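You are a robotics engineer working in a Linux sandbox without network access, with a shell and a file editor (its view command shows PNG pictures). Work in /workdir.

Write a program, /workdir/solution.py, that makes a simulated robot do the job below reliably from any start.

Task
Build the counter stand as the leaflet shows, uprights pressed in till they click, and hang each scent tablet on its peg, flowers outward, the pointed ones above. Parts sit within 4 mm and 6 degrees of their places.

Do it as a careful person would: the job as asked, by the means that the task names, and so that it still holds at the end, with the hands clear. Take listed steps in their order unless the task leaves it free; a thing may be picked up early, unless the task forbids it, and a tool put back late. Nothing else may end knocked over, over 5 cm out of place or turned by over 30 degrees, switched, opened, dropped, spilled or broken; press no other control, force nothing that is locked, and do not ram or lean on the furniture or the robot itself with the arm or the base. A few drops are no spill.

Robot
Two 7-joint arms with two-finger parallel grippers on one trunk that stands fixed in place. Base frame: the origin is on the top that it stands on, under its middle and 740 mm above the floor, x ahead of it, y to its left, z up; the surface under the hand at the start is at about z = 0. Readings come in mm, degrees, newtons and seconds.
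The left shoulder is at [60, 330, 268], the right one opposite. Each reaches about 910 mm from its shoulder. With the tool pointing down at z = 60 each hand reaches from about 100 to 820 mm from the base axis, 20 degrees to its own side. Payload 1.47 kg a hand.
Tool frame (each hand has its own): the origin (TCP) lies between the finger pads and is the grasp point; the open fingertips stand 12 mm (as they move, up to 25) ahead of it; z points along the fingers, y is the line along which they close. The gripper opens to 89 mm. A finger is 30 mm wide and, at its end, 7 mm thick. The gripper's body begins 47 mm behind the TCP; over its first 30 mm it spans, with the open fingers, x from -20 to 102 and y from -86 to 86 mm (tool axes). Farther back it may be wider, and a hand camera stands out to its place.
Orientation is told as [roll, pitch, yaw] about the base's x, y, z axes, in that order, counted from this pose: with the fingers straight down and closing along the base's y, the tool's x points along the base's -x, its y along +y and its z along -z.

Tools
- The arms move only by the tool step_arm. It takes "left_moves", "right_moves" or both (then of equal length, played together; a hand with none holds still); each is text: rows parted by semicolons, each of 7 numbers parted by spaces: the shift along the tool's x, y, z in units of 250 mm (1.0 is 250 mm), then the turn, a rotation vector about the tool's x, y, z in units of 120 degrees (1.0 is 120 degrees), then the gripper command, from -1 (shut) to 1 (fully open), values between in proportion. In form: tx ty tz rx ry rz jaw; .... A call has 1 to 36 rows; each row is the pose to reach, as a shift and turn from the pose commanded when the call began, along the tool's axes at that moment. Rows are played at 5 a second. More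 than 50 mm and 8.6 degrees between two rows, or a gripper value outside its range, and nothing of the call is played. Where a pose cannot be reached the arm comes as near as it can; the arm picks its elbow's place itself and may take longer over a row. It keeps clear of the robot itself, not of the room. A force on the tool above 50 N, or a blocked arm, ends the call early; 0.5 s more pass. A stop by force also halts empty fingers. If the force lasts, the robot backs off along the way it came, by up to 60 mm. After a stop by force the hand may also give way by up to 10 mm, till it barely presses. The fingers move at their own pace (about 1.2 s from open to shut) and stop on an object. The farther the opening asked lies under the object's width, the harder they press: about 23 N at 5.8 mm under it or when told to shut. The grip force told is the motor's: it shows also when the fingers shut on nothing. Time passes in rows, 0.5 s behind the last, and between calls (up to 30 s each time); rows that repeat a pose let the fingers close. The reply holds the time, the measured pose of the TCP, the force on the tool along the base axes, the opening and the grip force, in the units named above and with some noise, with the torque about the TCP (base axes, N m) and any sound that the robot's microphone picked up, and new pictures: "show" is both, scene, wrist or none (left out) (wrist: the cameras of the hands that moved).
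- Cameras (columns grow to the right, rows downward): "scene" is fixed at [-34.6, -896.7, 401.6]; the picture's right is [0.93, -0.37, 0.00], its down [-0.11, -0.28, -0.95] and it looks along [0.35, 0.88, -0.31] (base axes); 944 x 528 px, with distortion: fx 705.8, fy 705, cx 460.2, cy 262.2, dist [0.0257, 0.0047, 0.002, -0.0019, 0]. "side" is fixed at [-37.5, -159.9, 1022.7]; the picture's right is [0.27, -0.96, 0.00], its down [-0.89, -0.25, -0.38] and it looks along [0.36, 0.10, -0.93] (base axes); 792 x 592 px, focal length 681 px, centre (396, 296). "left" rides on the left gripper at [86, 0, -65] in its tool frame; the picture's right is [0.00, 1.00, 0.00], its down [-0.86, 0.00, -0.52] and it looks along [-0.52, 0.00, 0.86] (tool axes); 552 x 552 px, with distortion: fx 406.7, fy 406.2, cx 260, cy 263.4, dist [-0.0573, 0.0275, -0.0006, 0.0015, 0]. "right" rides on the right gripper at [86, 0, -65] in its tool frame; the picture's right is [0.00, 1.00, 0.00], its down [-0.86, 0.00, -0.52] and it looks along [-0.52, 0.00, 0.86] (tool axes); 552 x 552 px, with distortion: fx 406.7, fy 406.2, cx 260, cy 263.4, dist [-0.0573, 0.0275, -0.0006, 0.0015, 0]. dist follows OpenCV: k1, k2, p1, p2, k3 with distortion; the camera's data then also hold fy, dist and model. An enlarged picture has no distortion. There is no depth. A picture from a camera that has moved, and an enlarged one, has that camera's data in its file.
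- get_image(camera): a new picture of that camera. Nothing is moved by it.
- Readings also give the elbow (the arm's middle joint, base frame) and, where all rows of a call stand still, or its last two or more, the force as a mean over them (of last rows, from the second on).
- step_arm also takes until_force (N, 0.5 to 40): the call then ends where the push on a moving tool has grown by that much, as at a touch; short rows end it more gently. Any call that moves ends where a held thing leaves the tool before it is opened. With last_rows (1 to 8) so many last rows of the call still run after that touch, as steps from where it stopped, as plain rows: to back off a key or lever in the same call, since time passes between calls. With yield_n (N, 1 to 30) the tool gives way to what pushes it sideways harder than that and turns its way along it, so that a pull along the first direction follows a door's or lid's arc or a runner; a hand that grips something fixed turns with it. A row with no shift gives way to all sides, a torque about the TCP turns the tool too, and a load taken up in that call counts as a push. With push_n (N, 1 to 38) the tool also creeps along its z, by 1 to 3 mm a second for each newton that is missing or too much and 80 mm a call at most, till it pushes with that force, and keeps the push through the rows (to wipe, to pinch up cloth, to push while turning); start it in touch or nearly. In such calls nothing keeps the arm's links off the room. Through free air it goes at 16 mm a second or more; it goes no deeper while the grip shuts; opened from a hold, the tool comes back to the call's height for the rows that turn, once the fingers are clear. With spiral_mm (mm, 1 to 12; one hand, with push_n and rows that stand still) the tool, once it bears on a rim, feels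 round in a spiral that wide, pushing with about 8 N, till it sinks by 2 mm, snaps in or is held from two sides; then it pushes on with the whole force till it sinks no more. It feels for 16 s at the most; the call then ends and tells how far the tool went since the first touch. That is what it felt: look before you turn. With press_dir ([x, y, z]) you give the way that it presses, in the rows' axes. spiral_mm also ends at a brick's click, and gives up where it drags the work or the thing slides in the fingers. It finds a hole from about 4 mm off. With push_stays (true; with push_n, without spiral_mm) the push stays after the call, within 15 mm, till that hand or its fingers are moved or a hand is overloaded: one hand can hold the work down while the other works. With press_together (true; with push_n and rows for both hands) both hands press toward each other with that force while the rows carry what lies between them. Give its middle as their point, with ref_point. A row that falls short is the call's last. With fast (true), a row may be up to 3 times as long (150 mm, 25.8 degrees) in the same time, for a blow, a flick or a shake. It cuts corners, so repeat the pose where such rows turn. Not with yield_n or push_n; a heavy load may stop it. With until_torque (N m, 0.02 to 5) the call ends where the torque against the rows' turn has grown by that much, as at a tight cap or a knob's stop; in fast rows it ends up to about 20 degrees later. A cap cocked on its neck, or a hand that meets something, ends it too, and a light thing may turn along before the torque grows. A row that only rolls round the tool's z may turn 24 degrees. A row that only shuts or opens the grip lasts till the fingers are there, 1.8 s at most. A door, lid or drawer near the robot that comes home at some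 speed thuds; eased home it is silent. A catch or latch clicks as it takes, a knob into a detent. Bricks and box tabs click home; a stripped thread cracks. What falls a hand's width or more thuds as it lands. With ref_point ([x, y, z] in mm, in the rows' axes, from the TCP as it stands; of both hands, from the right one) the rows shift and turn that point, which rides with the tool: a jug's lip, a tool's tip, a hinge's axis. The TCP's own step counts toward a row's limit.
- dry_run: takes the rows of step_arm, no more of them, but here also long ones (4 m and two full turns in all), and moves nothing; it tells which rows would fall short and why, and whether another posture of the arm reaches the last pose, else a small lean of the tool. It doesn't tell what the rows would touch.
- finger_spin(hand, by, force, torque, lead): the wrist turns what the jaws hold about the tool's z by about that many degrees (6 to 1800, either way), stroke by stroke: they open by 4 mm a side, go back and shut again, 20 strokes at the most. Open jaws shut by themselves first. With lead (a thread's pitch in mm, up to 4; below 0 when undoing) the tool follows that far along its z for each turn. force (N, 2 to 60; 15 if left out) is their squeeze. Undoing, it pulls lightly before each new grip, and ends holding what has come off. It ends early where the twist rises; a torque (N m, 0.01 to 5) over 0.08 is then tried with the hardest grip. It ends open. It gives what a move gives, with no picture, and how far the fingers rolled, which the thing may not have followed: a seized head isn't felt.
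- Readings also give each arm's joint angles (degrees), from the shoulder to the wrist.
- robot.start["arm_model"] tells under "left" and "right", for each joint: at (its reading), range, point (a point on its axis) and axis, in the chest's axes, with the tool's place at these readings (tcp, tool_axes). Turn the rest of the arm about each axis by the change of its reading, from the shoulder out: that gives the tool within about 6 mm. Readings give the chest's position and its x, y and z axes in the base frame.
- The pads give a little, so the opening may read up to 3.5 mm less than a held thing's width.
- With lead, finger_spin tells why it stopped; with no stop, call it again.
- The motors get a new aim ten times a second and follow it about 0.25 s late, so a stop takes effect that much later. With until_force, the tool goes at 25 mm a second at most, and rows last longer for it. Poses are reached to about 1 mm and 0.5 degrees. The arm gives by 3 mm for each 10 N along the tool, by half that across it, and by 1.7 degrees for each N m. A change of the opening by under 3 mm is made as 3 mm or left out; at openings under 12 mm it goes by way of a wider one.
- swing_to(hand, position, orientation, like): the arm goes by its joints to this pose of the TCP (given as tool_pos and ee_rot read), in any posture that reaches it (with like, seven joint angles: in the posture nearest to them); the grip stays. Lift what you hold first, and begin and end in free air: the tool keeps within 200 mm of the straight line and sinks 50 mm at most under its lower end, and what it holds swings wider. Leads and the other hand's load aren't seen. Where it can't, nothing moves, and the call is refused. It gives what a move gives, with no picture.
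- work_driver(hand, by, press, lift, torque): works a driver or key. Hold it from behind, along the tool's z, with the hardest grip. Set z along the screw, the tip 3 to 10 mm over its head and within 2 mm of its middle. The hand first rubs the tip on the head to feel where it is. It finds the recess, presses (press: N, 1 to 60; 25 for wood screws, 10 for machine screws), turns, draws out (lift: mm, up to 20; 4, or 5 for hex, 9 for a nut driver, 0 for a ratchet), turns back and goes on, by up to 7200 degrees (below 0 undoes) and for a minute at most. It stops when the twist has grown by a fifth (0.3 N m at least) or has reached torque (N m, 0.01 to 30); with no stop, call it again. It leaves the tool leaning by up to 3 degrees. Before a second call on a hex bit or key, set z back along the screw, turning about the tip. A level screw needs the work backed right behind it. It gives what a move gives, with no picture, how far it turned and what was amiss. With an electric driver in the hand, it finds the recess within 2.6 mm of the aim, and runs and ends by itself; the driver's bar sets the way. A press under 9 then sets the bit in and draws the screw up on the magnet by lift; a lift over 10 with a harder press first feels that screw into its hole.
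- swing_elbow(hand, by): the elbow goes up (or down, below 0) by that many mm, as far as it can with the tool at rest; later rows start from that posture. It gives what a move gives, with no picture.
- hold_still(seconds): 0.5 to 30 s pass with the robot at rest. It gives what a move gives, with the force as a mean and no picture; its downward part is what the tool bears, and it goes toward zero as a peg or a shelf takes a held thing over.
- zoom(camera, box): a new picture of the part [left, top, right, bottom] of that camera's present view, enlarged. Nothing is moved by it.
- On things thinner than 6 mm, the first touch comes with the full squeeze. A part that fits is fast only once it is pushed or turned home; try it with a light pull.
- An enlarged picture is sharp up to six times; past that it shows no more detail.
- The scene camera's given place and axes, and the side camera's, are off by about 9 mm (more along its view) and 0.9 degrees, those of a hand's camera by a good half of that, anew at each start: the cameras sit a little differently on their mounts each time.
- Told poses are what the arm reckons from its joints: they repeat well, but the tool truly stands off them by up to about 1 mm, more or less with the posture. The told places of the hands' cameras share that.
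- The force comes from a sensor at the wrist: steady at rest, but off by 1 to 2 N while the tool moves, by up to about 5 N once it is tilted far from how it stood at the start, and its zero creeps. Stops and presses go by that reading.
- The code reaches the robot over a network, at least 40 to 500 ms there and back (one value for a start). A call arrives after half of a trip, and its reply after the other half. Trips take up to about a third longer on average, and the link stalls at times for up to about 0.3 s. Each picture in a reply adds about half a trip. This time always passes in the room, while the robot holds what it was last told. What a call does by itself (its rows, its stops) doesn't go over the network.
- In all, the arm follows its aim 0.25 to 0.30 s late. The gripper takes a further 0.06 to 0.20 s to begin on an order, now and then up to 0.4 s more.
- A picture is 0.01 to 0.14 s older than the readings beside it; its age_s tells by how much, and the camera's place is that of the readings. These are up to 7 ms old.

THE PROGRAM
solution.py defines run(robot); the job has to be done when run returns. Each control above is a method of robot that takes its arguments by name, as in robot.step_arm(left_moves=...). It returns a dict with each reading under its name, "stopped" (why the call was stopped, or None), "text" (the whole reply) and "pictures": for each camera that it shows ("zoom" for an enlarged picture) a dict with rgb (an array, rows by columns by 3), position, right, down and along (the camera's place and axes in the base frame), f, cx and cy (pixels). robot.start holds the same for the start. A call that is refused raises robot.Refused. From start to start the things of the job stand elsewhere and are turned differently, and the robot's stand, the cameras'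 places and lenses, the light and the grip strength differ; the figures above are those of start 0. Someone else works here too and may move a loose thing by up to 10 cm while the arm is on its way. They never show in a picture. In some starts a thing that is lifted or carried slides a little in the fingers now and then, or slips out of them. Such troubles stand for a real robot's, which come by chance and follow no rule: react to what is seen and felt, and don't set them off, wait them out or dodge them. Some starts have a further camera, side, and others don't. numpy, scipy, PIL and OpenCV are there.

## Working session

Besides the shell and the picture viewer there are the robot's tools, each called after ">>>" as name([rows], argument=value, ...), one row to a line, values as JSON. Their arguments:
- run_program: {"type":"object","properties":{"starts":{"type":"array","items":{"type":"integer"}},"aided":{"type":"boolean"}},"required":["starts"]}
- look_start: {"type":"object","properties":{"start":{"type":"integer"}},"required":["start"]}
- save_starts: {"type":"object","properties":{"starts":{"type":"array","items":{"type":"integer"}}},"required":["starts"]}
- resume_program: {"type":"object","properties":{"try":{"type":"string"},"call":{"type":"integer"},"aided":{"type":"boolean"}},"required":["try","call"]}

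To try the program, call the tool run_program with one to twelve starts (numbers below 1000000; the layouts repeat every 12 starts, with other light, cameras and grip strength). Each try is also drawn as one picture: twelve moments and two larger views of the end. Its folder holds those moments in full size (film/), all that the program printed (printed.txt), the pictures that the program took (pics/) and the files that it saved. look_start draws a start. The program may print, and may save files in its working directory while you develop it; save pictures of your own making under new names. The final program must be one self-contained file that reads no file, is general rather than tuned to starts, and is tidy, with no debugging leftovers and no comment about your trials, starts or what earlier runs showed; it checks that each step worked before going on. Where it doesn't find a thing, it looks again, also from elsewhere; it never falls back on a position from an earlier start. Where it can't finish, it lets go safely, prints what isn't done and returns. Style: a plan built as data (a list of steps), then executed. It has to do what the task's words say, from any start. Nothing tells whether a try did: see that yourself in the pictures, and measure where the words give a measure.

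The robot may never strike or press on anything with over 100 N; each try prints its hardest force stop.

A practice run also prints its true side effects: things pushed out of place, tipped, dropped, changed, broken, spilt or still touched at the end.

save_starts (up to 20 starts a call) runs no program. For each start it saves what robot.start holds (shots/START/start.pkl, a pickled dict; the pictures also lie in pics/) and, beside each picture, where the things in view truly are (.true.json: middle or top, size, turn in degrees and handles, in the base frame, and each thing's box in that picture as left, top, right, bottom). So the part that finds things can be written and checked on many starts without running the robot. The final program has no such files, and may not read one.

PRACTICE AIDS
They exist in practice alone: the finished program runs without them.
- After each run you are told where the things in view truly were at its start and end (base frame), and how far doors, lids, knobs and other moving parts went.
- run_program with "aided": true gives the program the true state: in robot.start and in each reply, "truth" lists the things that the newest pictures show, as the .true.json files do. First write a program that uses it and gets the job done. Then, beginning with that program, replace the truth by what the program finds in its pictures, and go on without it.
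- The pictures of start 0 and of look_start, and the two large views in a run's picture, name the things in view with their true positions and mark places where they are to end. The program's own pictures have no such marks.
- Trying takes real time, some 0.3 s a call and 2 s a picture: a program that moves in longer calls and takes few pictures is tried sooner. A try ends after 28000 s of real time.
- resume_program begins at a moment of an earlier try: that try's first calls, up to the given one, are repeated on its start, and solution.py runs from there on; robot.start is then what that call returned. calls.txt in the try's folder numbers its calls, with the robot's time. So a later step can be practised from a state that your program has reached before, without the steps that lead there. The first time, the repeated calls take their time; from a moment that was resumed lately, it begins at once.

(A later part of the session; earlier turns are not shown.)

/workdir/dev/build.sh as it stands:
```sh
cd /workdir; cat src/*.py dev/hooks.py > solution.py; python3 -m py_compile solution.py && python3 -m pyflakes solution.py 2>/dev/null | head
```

```bash
cd /workdir; cat src/01_geometry.py src/04_search.py
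```

```text
"""Builds the counter stand and hangs the scent tablets on it.

Every part has a small edge model that is fitted to the hand cameras' pictures:
where it stands, how it sits in the fingers, and where it has come to rest. Arm
moves are simulated against these models before they are played. The job itself
is the list of steps in build_plan. Lengths are in mm, angles in degrees,
and poses are 4 x 4 matrices in the robot's base frame.
"""
import contextlib
import copy
import functools
import itertools
from dataclasses import dataclass, field

import cv2
import numpy as np
from scipy.optimize import least_squares
from scipy.sparse.csgraph import dijkstra
from scipy.spatial.transform import Rotation

X, Y, Z = np.eye(3)
HANDS = ("left", "right")


# ---------------------------------------------------------------- geometry

def move_by(x=0.0, y=0.0, z=0.0):
    pose = np.eye(4)
    pose[:3, 3] = x, y, z
    return pose


def turn(rotvec, about=(0, 0, 0)):
    """A turn by a rotation vector in degrees, about a point."""
    pose = np.eye(4)
    pose[:3, :3] = cv2.Rodrigues(np.radians(np.asarray(rotvec, float)))[0]
    pose[:3, 3] = about - pose[:3, :3] @ about
    return pose


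def placed(x, y, z, yaw):
    return move_by(x, y, z) @ turn(yaw * Z)


def shifted(pose, shift):
    """The pose moved along the base axes."""
    return move_by(*shift) @ pose


def frame(origin, x_axis, z_axis):
    z_axis = unit(z_axis)
    y_axis = unit(np.cross(z_axis, x_axis))
    pose = move_by(*origin)
    pose[:3, :3] = np.column_stack([np.cross(y_axis, z_axis), y_axis, z_axis])
    return pose


def inv(pose):
    out = np.eye(4)
    out[:3, :3] = pose[:3, :3].T
    out[:3, 3] = -pose[:3, :3].T @ pose[:3, 3]
    return out


def carry(pose, points):
    return np.asarray(points, float) @ pose[:3, :3].T + pose[:3, 3]


def unit(v):
    v = np.asarray(v, float)
    return v / np.maximum(np.linalg.norm(v, axis=-1, keepdims=True), 1e-9)


def norm(v):
    return float(np.linalg.norm(v))


def rotvec_of(pose):
    return Rotation.from_matrix(pose[:3, :3]).as_rotvec(degrees=True)


def yaw_of(pose):
    return float(np.degrees(np.arctan2(pose[1, 0], pose[0, 0])))


def angle_between(a, b):
    return float(np.degrees(np.arccos(np.clip(unit(a) @ unit(b), -1, 1))))


def ramp(value, low, high):
    """0 at low, 1 at high, linear between them."""
    return np.clip((value - low) / (high - low), 0, 1)


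FINGERS_DOWN = np.diag([-1.0, 1.0, -1.0])


def tool_pose(position, angles):
    pose = move_by(*position)
    pose[:3, :3] = Rotation.from_euler("xyz", angles, degrees=True).as_matrix() @ FINGERS_DOWN
    return pose


def tool_angles(pose):
    return Rotation.from_matrix(pose[:3, :3] @ FINGERS_DOWN).as_euler("xyz", degrees=True)


class Solids:
    """A set of rounded boxes: for each its pose, its core's half sizes and the rounding."""

    def __init__(self, poses=(), halves=(), radii=()):
        self.poses = np.reshape(poses, (-1, 4, 4)).astype(float)
        self.halves = np.reshape(halves, (-1, 3)).astype(float)
        self.radii = np.reshape(radii, -1).astype(float)

    @staticmethod
    def box(low, high, radius=0.0):
        low, high = np.minimum(low, high), np.maximum(low, high)
        return Solids(move_by(*(low + high) / 2), np.maximum((high - low) / 2 - radius, 0), radius)

    @staticmethod
    def rod(a, b, radius):
        a, b = np.asarray(a, float), np.asarray(b, float)
        side = X if abs(unit(b - a)[0]) < 0.9 else Y
        return Solids(frame((a + b) / 2, side, b - a), (0, 0, norm(b - a) / 2), radius)

    @staticmethod
    def join(sets):
        sets = [Solids(), *sets]
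        return Solids(*(np.concatenate([getattr(s, k) for s in sets])
                        for k in ("poses", "halves", "radii")))

    def at(self, pose):
        return Solids(pose @ self.poses, self.halves, self.radii)

    def grown(self, by):
        return Solids(self.poses, self.halves, self.radii + by)

    def local(self, points):
        """The points in each box's own axes: boxes x points x 3."""
        return (points[None] - self.poses[:, None, :3, 3]) @ self.poses[:, :3, :3]

    def gap(self, balls):
        """The least distance from any of the balls (x, y, z, radius) to any of the boxes."""
        if not len(self.radii) or not len(balls):
            return np.inf
        low, high = balls[:, :3].min(0), balls[:, :3].max(0)
        extent = (np.abs(self.poses[:, :3, :3]) @ self.halves[..., None])[..., 0]
        apart = np.abs(self.poses[:, :3, 3] - (low + high) / 2) - extent - (high - low) / 2
        near = np.linalg.norm(np.maximum(apart, 0), axis=1) - self.radii < balls[:, 3].max() + 40
        if not near.any():
            return 40.0
        some = Solids(self.poses[near], self.halves[near], self.radii[near])
        out = np.maximum(np.abs(some.local(balls[:, :3])) - some.halves[:, None], 0)
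        distance = np.sqrt(np.einsum("bpk,bpk->bp", out, out))
        return min(float((distance - some.radii[:, None] - balls[:, 3]).min()), 40.0)

    def hides(self, points, eye, rounding=1.0, margin=0.0):
        """Which points lie behind a box as seen from the eye."""
        if not len(self.radii) or not len(points):
            return np.zeros(len(points), bool)
        half = np.maximum(self.halves + rounding * self.radii[:, None] + margin, 0)[:, None]
        start = self.local(points)
        way = self.local(eye[None]) - start
        way = np.where(np.abs(way) < 1e-9, 1e-9, way)
        a, b = (-half - start) / way, (half - start) / way
        enter, leave = np.minimum(a, b).max(-1), np.maximum(a, b).min(-1)
        return ((enter < leave) & (leave > 0) & (enter < 1)).any(0)

    def balls(self, largest=20.0):
        """Balls that fill the boxes."""
        out = []
        for pose, half, radius in zip(self.poses, self.halves, self.radii):
            size = half + radius
            r = max(min(size.min(), largest), radius)
            axes = [np.linspace(r - s, s - r, int(np.ceil(2 * (s - r) / max(1.3 * r, 7))) + 1)
                    if s > r + 0.3 else [0.0] for s in size]
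            centres = carry(pose, list(itertools.product(*axes)))
            out.append(np.column_stack([centres, np.full(len(centres), r)]))
        return np.vstack(out)


def carry_balls(pose, balls):
    return np.column_stack([carry(pose, balls[:, :3]), balls[:, 3]])


# ---------------------------------------------------------------- searching the table

class Atlas:
    """Several views laid over one another, on level planes above a part of the table."""
    CELL = 3.0

    def __init__(self, views, low, high):
        self.views, self.low = views, np.array(low, float)
        axes = (np.arange(a, b, self.CELL) for a, b in zip(low, high))
        self.grid = np.dstack(np.meshgrid(*axes, indexing="ij"))
        self.levels = {}

    def level(self, z):
        """At this height: each colour's mean likeness, and the edges as doubled-angle vectors."""
        if z not in self.levels:
            points = np.dstack([self.grid, np.full(self.grid.shape[:2], z)])
            sums, count = dict.fromkeys([*COLOURS, "edges"], 0), 0.6
            for view in (view for view in self.views if view.eye[2] > z + 60):
                pixels = view.project(points)
                seen = view.sample(view.unmasked(), pixels) * view.inside(pixels)
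                flat = view.sample(view.smooth, pixels)
                slope = cv2.Sobel(flat, cv2.CV_32F, 0, 1) + 1j * cv2.Sobel(flat, cv2.CV_32F, 1, 0)
                edges = (slope ** 2).sum(-1) / (8 * flat.mean(-1) + 480) ** 2
                sums["edges"] += seen * edges / (np.abs(edges) + 0.03 ** 2)
                for name in COLOURS:
                    sums[name] += seen * view.sample(view.likeness(name), pixels)
                count = count + seen
            self.levels[z] = {name: total / count * np.ones(points.shape[:2], np.float32)
                              for name, total in sums.items()}
        return self.levels[z]

    def template(self, shape, rest):
        """What to expect of the shape at rest: (x, y, height, map, weight) for each probe."""
        def some(rows, count):
            return rows[np.linspace(0, len(rows) - 1, min(count, len(rows))).astype(int)]
        balls = carry_balls(rest, shape.balls[shape.balls[:, 3] > 0.9 * shape.balls[:, 3].max()])
        inside = some(balls[np.random.default_rng(0).permutation(len(balls))], 24)
        probes = [(x, y, 20 * round(z / 20) or 6, shape.colour, 1 / len(inside)) for x, y, z, _ in inside]
        if shape.colour != "wood":
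            low, high = balls[:, :3].min(0), balls[:, :3].max(0)
            ring = oblong(*(high - low)[:2] + 2 * balls[0, 3] + 16) + (low + high)[:2] / 2
            ring = np.linspace(ring, np.roll(ring, 1, 0), 4, endpoint=False).reshape(-1, 2)
            probes += [(x, y, 20 * round((low + high)[2] / 40) or 6, shape.colour, -0.6 / 16) for x, y in ring]
        points = carry(rest, shape.vectors[:, 0])
        tangents, first, second = (shape.vectors[:, 1:] @ rest[:3, :3].T).transpose(1, 0, 2)
        upper = (np.abs(tangents[:, 2]) < 0.05) & (np.maximum(first[:, 2], second[:, 2]) > 0.45)
        upper = some(np.flatnonzero(upper & (shape.kinds != Shape.SMOOTH)), 60)
        if len(upper) == 60:
            probes += [(x, y, 4 * round(z / 4), "edges", -complex(tx, -ty) ** 2 / 60)
                       for (x, y, z), (tx, ty, _) in zip(points[upper], tangents[upper])]
        return probes

    def scan(self, shape, rest, count):
        """The likeliest poses of the shape, as it rests, with its front on the robot's side."""
        probes = self.template(shape, rest)
        reach = max(np.hypot(x, y) for x, y, *_ in probes)
        pad, (rows, columns) = int(reach / self.CELL) + 2, self.grid.shape[:2]
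        maps = {(z, name): np.pad(self.level(z)[name], pad) for _, _, z, name, _ in probes}
        yaws = np.linspace(0, -180, int(np.pi * reach / 5) + 1, endpoint=False)
        best, best_yaw = np.full((rows, columns), -9.0), np.zeros((rows, columns))
        for yaw in yaws:
            spin, total = np.exp(1j * np.radians(yaw)), np.zeros((rows, columns), np.float32)
            for x, y, z, name, weight in probes:
                at = complex(x, y) * spin / self.CELL
                i, j = pad + round(at.real), pad + round(at.imag)
                values = maps[z, name][i:i + rows, j:j + columns]
                total += (values * complex(weight / spin ** 2)).real if name == "edges" else values * weight
            best_yaw[total > best], best = yaw, np.maximum(best, total)
        for _ in range(count):
            i, j = np.unravel_index(best.argmax(), best.shape)
            if best[i, j] < 0.2:
                break
            pose = placed(*self.grid[i, j], 0, best_yaw[i, j])
            yield pose @ rest
            apart = np.abs((self.grid - self.grid[i, j]) @ pose[:2, :2])
            best[(apart < np.maximum(np.abs([probe[:2] for probe in probes]).max(0), 24)).all(-1)] = -9


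def best_views(shape, pose, views, others, count):
    """The views that show the most of the shape, from different sides."""
    seen = [visible_edges(shape, pose, view, others) for view in views]
    worth = {edges.view: edges.share ** 2 * edges.scale for edges in seen if len(edges.pixels) >= 8}
    centre, chosen = carry(pose, shape.centre), []
    while worth and len(chosen) < count:
        chosen.append(max(worth, key=worth.get))
        del worth[chosen[-1]]
        for view in worth:
            worth[view] *= 0.4 + 0.6 * ramp(angle_between(view.eye - centre, chosen[-1].eye - centre), 0, 30)
    return chosen
```

```bash
cd /workdir; cat src/03_vision.py
```

```text
# ---------------------------------------------------------------- pictures

ORIENTATIONS = 8
EDGE_NOISE, EDGE_BIAS = 2.0, 1.0   # in pixels

# Each colour as lit and as shaded, and how far it may stray: the logarithms of red over
# green, green over blue and brightness, all relative to the wooden top.
COLOURS = {
    "wood": ((-0.01, -0.06, 0.3), (0.05, 0.06, -0.4), 0.07),
    "white": ((-0.19, -0.36, 0.65), (-0.17, -0.32, 0.05), 0.08),
    "brown": ((0.05, -0.18, -0.65), (0.2, 0.08, -1.25), 0.11),
    "forest": ((-0.38, -0.3, -0.3), (-0.17, -0.06, -0.8), 0.11),
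    "yellow": ((-0.12, 0.42, 0.3), (0.0, 0.72, -0.6), 0.15),
    "green": ((-0.56, 0.06, 0.15), (-0.34, 0.18, -0.7), 0.13),
    "blue": ((-0.62, -0.61, 0.25), (-0.36, -0.49, -0.5), 0.12),
    "purple": ((0.0, -0.77, 0.3), (0.04, -0.65, -0.5), 0.12),
    "pink": ((0.29, -0.51, 0.3), (0.34, -0.35, -0.6), 0.13),
}


class Lens:
    """What has been learnt about one hand's camera: its mounting error and its colours."""

    def __init__(self):
        self.error = np.zeros(6)
        self.table = None


class View:
    """One picture with its camera, and what blocks its sight: the fingers, and the solids given."""

    def __init__(self, picture, lens, tool, width, blinds=Solids()):
        self.lens, self.tool = lens, tool
        self.focal = np.array([picture["f"], picture.get("fy", picture["f"])], float)
        self.middle = np.array([picture["cx"], picture["cy"]], float)
        self.dist = np.array(picture.get("dist", np.zeros(5)), float)
        self.blinds = Solids.join([finger_solids(width).at(self.tool), blinds])
        self.smooth = cv2.GaussianBlur(np.ascontiguousarray(picture["rgb"], np.float32), (0, 0), 0.8)
        self.size = np.array(self.smooth.shape[1::-1])
        self.noise = max(float(np.percentile(self.gradient()[1], 35)), 0.003)
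        self.cache = {}

    def camera(self, error=None):
        error = self.lens.error if error is None else error
        return self.tool @ CAMERA_MOUNT @ move_by(*error[:3]) @ turn(error[3:])

    @property
    def eye(self):
        return self.camera()[:3, 3]

    def project(self, points, error=None):
        q = carry(inv(self.camera(error)), points)
        depth = np.maximum(q[..., 2], 1.0)
        x, y = np.clip(q[..., 0] / depth, -1.5, 1.5), np.clip(q[..., 1] / depth, -1.5, 1.5)
        k1, k2, p1, p2, k3 = self.dist
        r2 = x * x + y * y
        gain = 1 + r2 * (k1 + r2 * (k2 + r2 * k3))
        bent = np.stack([x * gain + 2 * p1 * x * y + p2 * (r2 + 2 * x * x),
                         y * gain + p1 * (r2 + 2 * y * y) + 2 * p2 * x * y], -1)
        return bent * self.focal + self.middle

    def inside(self, pixels, border=3):
        return ((pixels >= border) & (pixels <= self.size - 1 - border)).all(-1)

    def sample(self, image, pixels):
        pixels = pixels.astype(np.float32)
        return cv2.remap(image, pixels[..., 0], pixels[..., 1], cv2.INTER_LINEAR,
                         borderMode=cv2.BORDER_REPLICATE)

    def cached(self, key, make):
        if key not in self.cache:
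            self.cache[key] = make()
        return self.cache[key]

    def gradient(self):
        """The colour gradient's direction, and its strength relative to brightness."""
        gx, gy = (cv2.Sobel(self.smooth, cv2.CV_32F, *order) / 8 for order in ((1, 0), (0, 1)))
        xx, yy, xy = (gx * gx).sum(-1), (gy * gy).sum(-1), (gx * gy).sum(-1)
        strength = np.sqrt((xx + yy + np.hypot(xx - yy, 2 * xy)) / 2)
        return np.arctan2(2 * xy, xx - yy) / 2, strength / (self.smooth.mean(-1) + 60)

    def edge_distances(self):
        """For faint and for clear edges of each orientation, the distance to the nearest one."""
        def make():
            angle, strength = self.gradient()
            grid = np.dstack(np.meshgrid(*map(np.arange, self.size)))
            across = np.dstack([np.cos(angle), np.sin(angle)])
            ridge = ((strength >= self.sample(strength, grid + across))
                     & (strength >= self.sample(strength, grid - across)))
            maps = np.empty((2, ORIENTATIONS, *strength.shape), np.uint8)
            for k in range(ORIENTATIONS):
                aligned = ridge & (np.abs(np.cos(angle - k * np.pi / ORIENTATIONS)) > 0.94)
                for level, floor in enumerate((3 * self.noise, 3 * self.noise + 0.025)):
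                    blank = (~(aligned & (strength > floor))).astype(np.uint8)
                    maps[level, k] = np.minimum(4 * cv2.distanceTransform(blank, cv2.DIST_L2, 3), 255)
            return maps
        return self.cached("distances", make)

    def likeness(self, colour):
        """How much each pixel looks like this colour, from 0 to 1."""
        def make():
            log = np.log((self.smooth + 4) / (self.lens.table + 4))
            mix = np.array([[1, 0, 1 / 3], [-1, 1, 1 / 3], [0, -1, 1 / 3]]) * (1, 1, 0.25)
            tones, strays = log @ mix.astype(np.float32), {}
            for name, (lit, shaded, tolerance) in COLOURS.items():
                lit, shaded = (np.float32((1, 1, 0.25)) * np.float32(end) for end in (lit, shaded))
                along = np.clip((tones - lit) @ (shaded - lit) / norm(shaded - lit) ** 2, 0, 1)
                off = tones - lit - along[..., None] * (shaded - lit)
                strays[name] = np.sqrt(np.einsum("ijk,ijk->ij", off, off)) / tolerance
            least = np.min(list(strays.values()), 0)
            return {name: np.uint8(255 * ramp(stray, 1.9, 0.9) * ramp(stray - least, 0.5, 0))
                    for name, stray in strays.items()}
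        return self.cached("likeness", make)[colour] / np.float32(255)

    def unmasked(self):
        """1 where the picture shows the room, 0 where its sight is blocked."""
        def make():
            grid = np.dstack(np.meshgrid(*(np.arange(2, size, 4) for size in self.size)))
            rays = np.c_[((grid - self.middle) / self.focal).reshape(-1, 2), np.ones(grid.size // 2)]
            hidden = self.blinds.hides(carry(self.camera(), 600 * rays), self.eye, margin=2)
            return cv2.resize(np.float32(~hidden.reshape(grid.shape[:2])), self.size.tolist())
        return self.cached("unmasked", make)


def table_colour(views):
    """The wooden top's colour in these views: the middle one of their warm pixels."""
    pixels = np.vstack([view.smooth[:340:5, ::5].reshape(-1, 3) for view in views])
    warmth = np.log((pixels[:, 0] + 4) / (pixels[:, 2] + 4))
    usual = np.percentile(warmth, 65)
    return np.median(pixels[np.abs(warmth - usual) < 0.1], 0)


# ---------------------------------------------------------------- fitting a shape to pictures

@dataclass
class Edges:
    """The points of a shape's edges that one view shows."""
    view: View
    local: np.ndarray
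    pixels: np.ndarray
    normals: np.ndarray
    outline: np.ndarray
    tinted: np.ndarray
    scale: float
    share: float


def visible_edges(shape, pose, view, others, most=320):
    eye = view.eye
    points, tangents, first, second = shape.vectors.transpose(1, 0, 2)
    toward = unit(carry(inv(pose), eye) - points)
    a, b = np.einsum("ij,ij->i", first, toward), np.einsum("ij,ij->i", second, toward)
    rim = (a > 0) != (b > 0)
    keep = np.select([shape.kinds == Shape.SHARP, shape.kinds == Shape.SMOOTH],
                     [(a > 0) | (b > 0), rim], a > 0.3)
    index = np.flatnonzero(keep)
    index = index[~shape.solids.hides(points[index], carry(inv(pose), eye), 0.7, -0.7)]
    whole = max(len(index), 1)
    index = index[view.inside(view.project(carry(pose, points[index])), 5)]
    world = carry(pose, points[index])
    index = index[~(others.hides(world, eye, margin=0.4) | view.blinds.hides(world, eye, margin=0.8))]
    share = len(index) / whole
    pixels = view.project(carry(pose, points[index]))
    along = view.project(carry(pose, points[index] + 0.2 * tangents[index])) - pixels
    normals = unit(along[:, ::-1] * (1, -1))
    outward = np.where((shape.kinds[index] == Shape.MARK)[:, None], second[index], first[index] + second[index])
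    out = view.project(carry(pose, points[index] + 0.2 * outward)) - pixels
    normals *= np.where(np.einsum("ij,ij->i", out, normals) < 0, -1, 1)[:, None]
    scale = view.focal[0] / norm(carry(pose, shape.centre) - eye)
    some = np.flatnonzero(np.linalg.norm(along, axis=1) > 0.04 * scale)
    cells = np.c_[pixels[some] // 2.5, np.round(normals[some] * 1.5)]
    some = some[np.sort(np.unique(cells, axis=0, return_index=True)[1])]
    if len(some) > most:
        some = some[np.linspace(0, len(some) - 1, most).astype(int)]
    index = index[some]
    outline = rim[index] | (shape.kinds[index] == Shape.MARK)
    tinted = shape.tinted[index] & (shape.kinds[index] != Shape.MARK) & rim[index]
    return Edges(view, points[index], pixels[some], normals[some], outline, tinted, scale, share)


def find_edges(edges, reach):
    """For each point, how far out along its normal the picture's edge lies, and how clear it is."""
    view, step = edges.view, 0.5
    offsets = np.arange(-reach - 1.5, reach + 1.6, step)
    lines = edges.pixels[:, None] + offsets[:, None] * edges.normals[:, None]
    along = edges.normals[:, None, ::-1] * (1, -1)
    profile = sum(view.sample(view.smooth, lines + k * along) for k in (-1, 0, 1)) / 3
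    slope = np.linalg.norm(profile[:, 2:] - profile[:, :-2], axis=-1) / (2 * step)
    slope = (slope[:, :-2] + 2 * slope[:, 1:-1] + slope[:, 2:]) / 4
    before, here, after = slope[:, :-2], slope[:, 1:-1], slope[:, 2:]
    offsets = offsets[3:-3]
    strength = here / (profile[:, 3:-3].mean(-1) + 60)
    clear = ramp(strength, 1.5 * view.noise, 4 * view.noise + 0.008)
    merit = ((here >= before) & (here > after)) * np.sqrt(here) * np.exp(-(offsets / reach) ** 2)
    rows, best = np.arange(len(here)), merit.argmax(1)
    a, b, c = before[rows, best], here[rows, best], after[rows, best]
    offset = offsets[best] + step * np.clip((a - c) / np.minimum(2 * (a - 2 * b + c), -1e-6), -0.5, 0.5)
    return offset, clear[rows, best] * (merit[rows, best] > 0)


@dataclass
class Fit:
    """A fitted pose; score is the share of the outline that the pictures confirm."""
    pose: np.ndarray
    score: float = 0.0
    tint: float = 0.0
    share: float = 0.0
    matches: list = field(default_factory=list)

    @property
    def quality(self):
        return self.score * float(ramp(self.tint, 0.1, 0.45))

    @property
    def trust(self):
        """The quality for a search, which one view alone can easily mislead."""
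        return self.quality - 0.22 * (len(self.matches) < 2)


class Fitter:
    """Moves a shape from a guessed pose till its edges lie on those in the pictures.

    spread tells how far the guess may be off: three shifts and three turns, along
    and about the axes of pivot (by default the base axes, at the shape's centre).
    """

    def __init__(self, shape, guess, views, spread, others=Solids(), pivot=None):
        self.shape, self.guess, self.views, self.others = shape, guess, views, others
        self.spread = np.array(spread, float)
        self.pivot = move_by(*carry(guess, shape.centre)) if pivot is None else pivot

    def pose(self, x):
        return self.pivot @ move_by(*x[:3]) @ turn(x[3:]) @ inv(self.pivot) @ self.guess

    def linearised(self, x, most):
        """Each view's edges at x, with the pixels' derivatives by the six parameters."""
        poses = [self.pose(x + 0.05 * step) for step in np.eye(6)]
        for view in self.views:
            edges = visible_edges(self.shape, self.pose(x), view, self.others, most)
            if len(edges.pixels) >= 8:
                moved = np.stack([view.project(carry(p, edges.local)) for p in poses], -1)
                yield edges, (moved - edges.pixels[..., None]) / 0.05

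    def search(self, x):
        """A random search that narrows, round by round, about its best guesses."""
        random = np.random.default_rng(0)
        best, width = x[None], self.spread
        for round_ in range(6):
            seen = list(self.linearised(best[0], 140))
            if not seen:
                break
            count = 2500 if round_ == 0 else 700
            tries = best[random.integers(len(best), size=count)] + random.normal(size=(count, 6)) * width
            tries = np.vstack([best, np.clip(tries, -3 * self.spread, 3 * self.spread)])
            merit = sum(self.merit(edges, slopes, tries - best[0], width) for edges, slopes in seen)
            merit = merit / sum(len(edges.pixels) for edges, _ in seen)
            merit -= 0.004 * ((tries / np.maximum(self.spread, 1e-6)) ** 2).sum(1)
            best, width = tries[np.argsort(-merit)[:24 if round_ < 3 else 6]], width * 0.45
        return best[0]

    def merit(self, edges, slopes, steps, width):
        view = edges.view
        wander = np.median(np.linalg.norm(slopes * width, axis=(1, 2)))
        blur = float(np.clip(0.25 * wander, 1.0, 12.0))
        pixels = edges.pixels + (steps @ slopes.reshape(-1, 6).T).reshape(len(steps), -1, 2)

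        def flat(p):
            p = np.clip(p + 0.5, 0, view.size - 1).astype(np.int32)
            return p[..., 1] * view.size[0] + p[..., 0]
        angle = np.arctan2(edges.normals[:, 1], edges.normals[:, 0])
        bins = np.round(angle * ORIENTATIONS / np.pi).astype(int) % ORIENTATIONS
        index = flat(pixels) + bins * view.size.prod()
        falloff = np.exp(-0.5 * (np.arange(256) / 4 / blur) ** 2).astype(np.float32)
        faint, clear = view.edge_distances().reshape(2, -1)
        merit = (0.4 * falloff[faint[index]] + 0.6 * falloff[clear[index]]) @ np.where(edges.outline, 1, 0.6)
        if self.shape.colour != "wood":
            likeness = view.likeness(self.shape.colour).ravel()
            step = edges.normals[edges.tinted] * max(1.5 * edges.scale, blur, 2.0)
            rim = pixels[:, edges.tinted]
            merit += 0.6 * (likeness[flat(rim - step)] - 0.6 * likeness[flat(rim + step)]).sum(1)
        return merit

    def refine(self, x):
        """Least squares on the edges found nearby; a seventh unknown lets the outline swell."""
        prior = np.diag(1 / np.maximum([*self.spread, EDGE_BIAS], 1e-3) ** 2)
        for reach in (4.0, 3.0, 2.0, 2.0):
            matches, rows = [], []
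            for edges, slopes in self.linearised(x, 320):
                matches.append((edges, *find_edges(edges, reach)))
                rows.append(np.c_[np.einsum("pk,pkj->pj", edges.normals, slopes), edges.outline])
            if not matches:
                return Fit(self.pose(x))
            rows, (outline, offsets, clear) = np.vstack(rows), map(np.concatenate, zip(
                *((edges.outline, offset, clear) for edges, offset, clear in matches)))
            weights, step = clear * np.where(outline, 1, 0.5) / EDGE_NOISE ** 2, np.zeros(7)
            for _ in range(5):
                robust = weights / (1 + ((offsets - rows @ step) / (0.3 * reach)) ** 2) ** 2
                step = np.linalg.solve(rows.T @ (rows * robust[:, None]) + prior,
                                       rows.T @ (robust * offsets) - prior[:, :6] @ x)
            x = x + step[:6]
        close = ramp(np.abs(offsets - rows @ step), 1.8, 0.8)
        seen, counts = [edges for edges, _, _ in matches], np.where(outline, 1, 0.15)
        return Fit(self.pose(x), float((clear * close) @ counts / max(counts.sum(), 12)),
                   self.tint(seen), max(edges.share for edges in seen), matches)

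    def tint(self, seen):
        """How well the colour just inside the outline agrees with the shape's."""
        values = [edges.view.sample(edges.view.likeness(self.shape.colour),
                                    (edges.pixels - edges.normals * max(2 * edges.scale, 2))[None])[0]
                  [edges.tinted] for edges in seen]
        return float(np.concatenate([*values, np.full(4, 0.4)]).mean())

    def run(self):
        return self.refine(self.search(np.zeros(6)))


def fit(shape, guess, views, spread, others=Solids(), pivot=None):
    return Fitter(shape, guess, views, spread, others, pivot).run()


UNCALIBRATED = (8, 8, 8, 0.5, 0.5, 2)


def fingertips_in(views):
    """The fit of the open fingertips, which alone stay sharp in the views' median."""
    view = copy.copy(views[0])
    view.smooth, view.blinds, view.cache = np.median([view.smooth for view in views], 0), Solids(), {}
    return fit(fingertips_shape(), view.tool, [view], (2, 2, 2, 0, 0, 0))


def calibrate(lens, shape, pose, views, others):
    """Finds a camera's mounting error, and the shape's pose, from views of it from several sides.

    The fingertips, whose place is known, tell the camera's shift from its turn.
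    """
    for spread in (UNCALIBRATED, (2, 2, 2, 0.3, 0.3, 0.4), (1, 1, 1, 0.2, 0.2, 0.2)):
        fits = [fit(shape, pose, [view], spread, others) for view in views]
        matches = [match for found in fits if found.score > 0.6 for match in found.matches]
        if len(matches) < 3:
            return None
        fingers = fingertips_in(views)
        own = fingers.matches if fingers.score > 0.75 and spread is not UNCALIBRATED else []

        def moved(x):
            return move_by(*x[6:9]) @ turn(x[9] * Z, pose[:3, 3]) @ pose

        def misses(x, at, edges, offset, clear):
            pixels = edges.view.project(carry(at, edges.local), x[:6])
            return clear * (np.einsum("ij,ij->i", pixels - edges.pixels, edges.normals) - offset)

        def residuals(x):
            return np.concatenate([x[:6] / (3.5, 3.5, 8, 0.3, 0.3, 0.3), [moved(x)[2, 3] / (0.5 if own else 0.01)],
                                   *(misses(x, moved(x), *match) for match in matches),
                                   *(np.tile(misses(x, views[0].tool, *match), 20) for match in own)])
        x = np.r_[lens.error, np.zeros(4)]
        for loss in ("linear", "cauchy"):
            x = least_squares(residuals, x, loss=loss).x
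        lens.error, pose = x[:6], moved(x)
    return pose
```

```bash
cd /workdir; grep -l Traceback runs/*/printed.txt; sh dev/build.sh; grep -c "_RESUME = None" solution.py
```

```text
runs/007_start1/printed.txt
runs/007_start2/printed.txt
1
```

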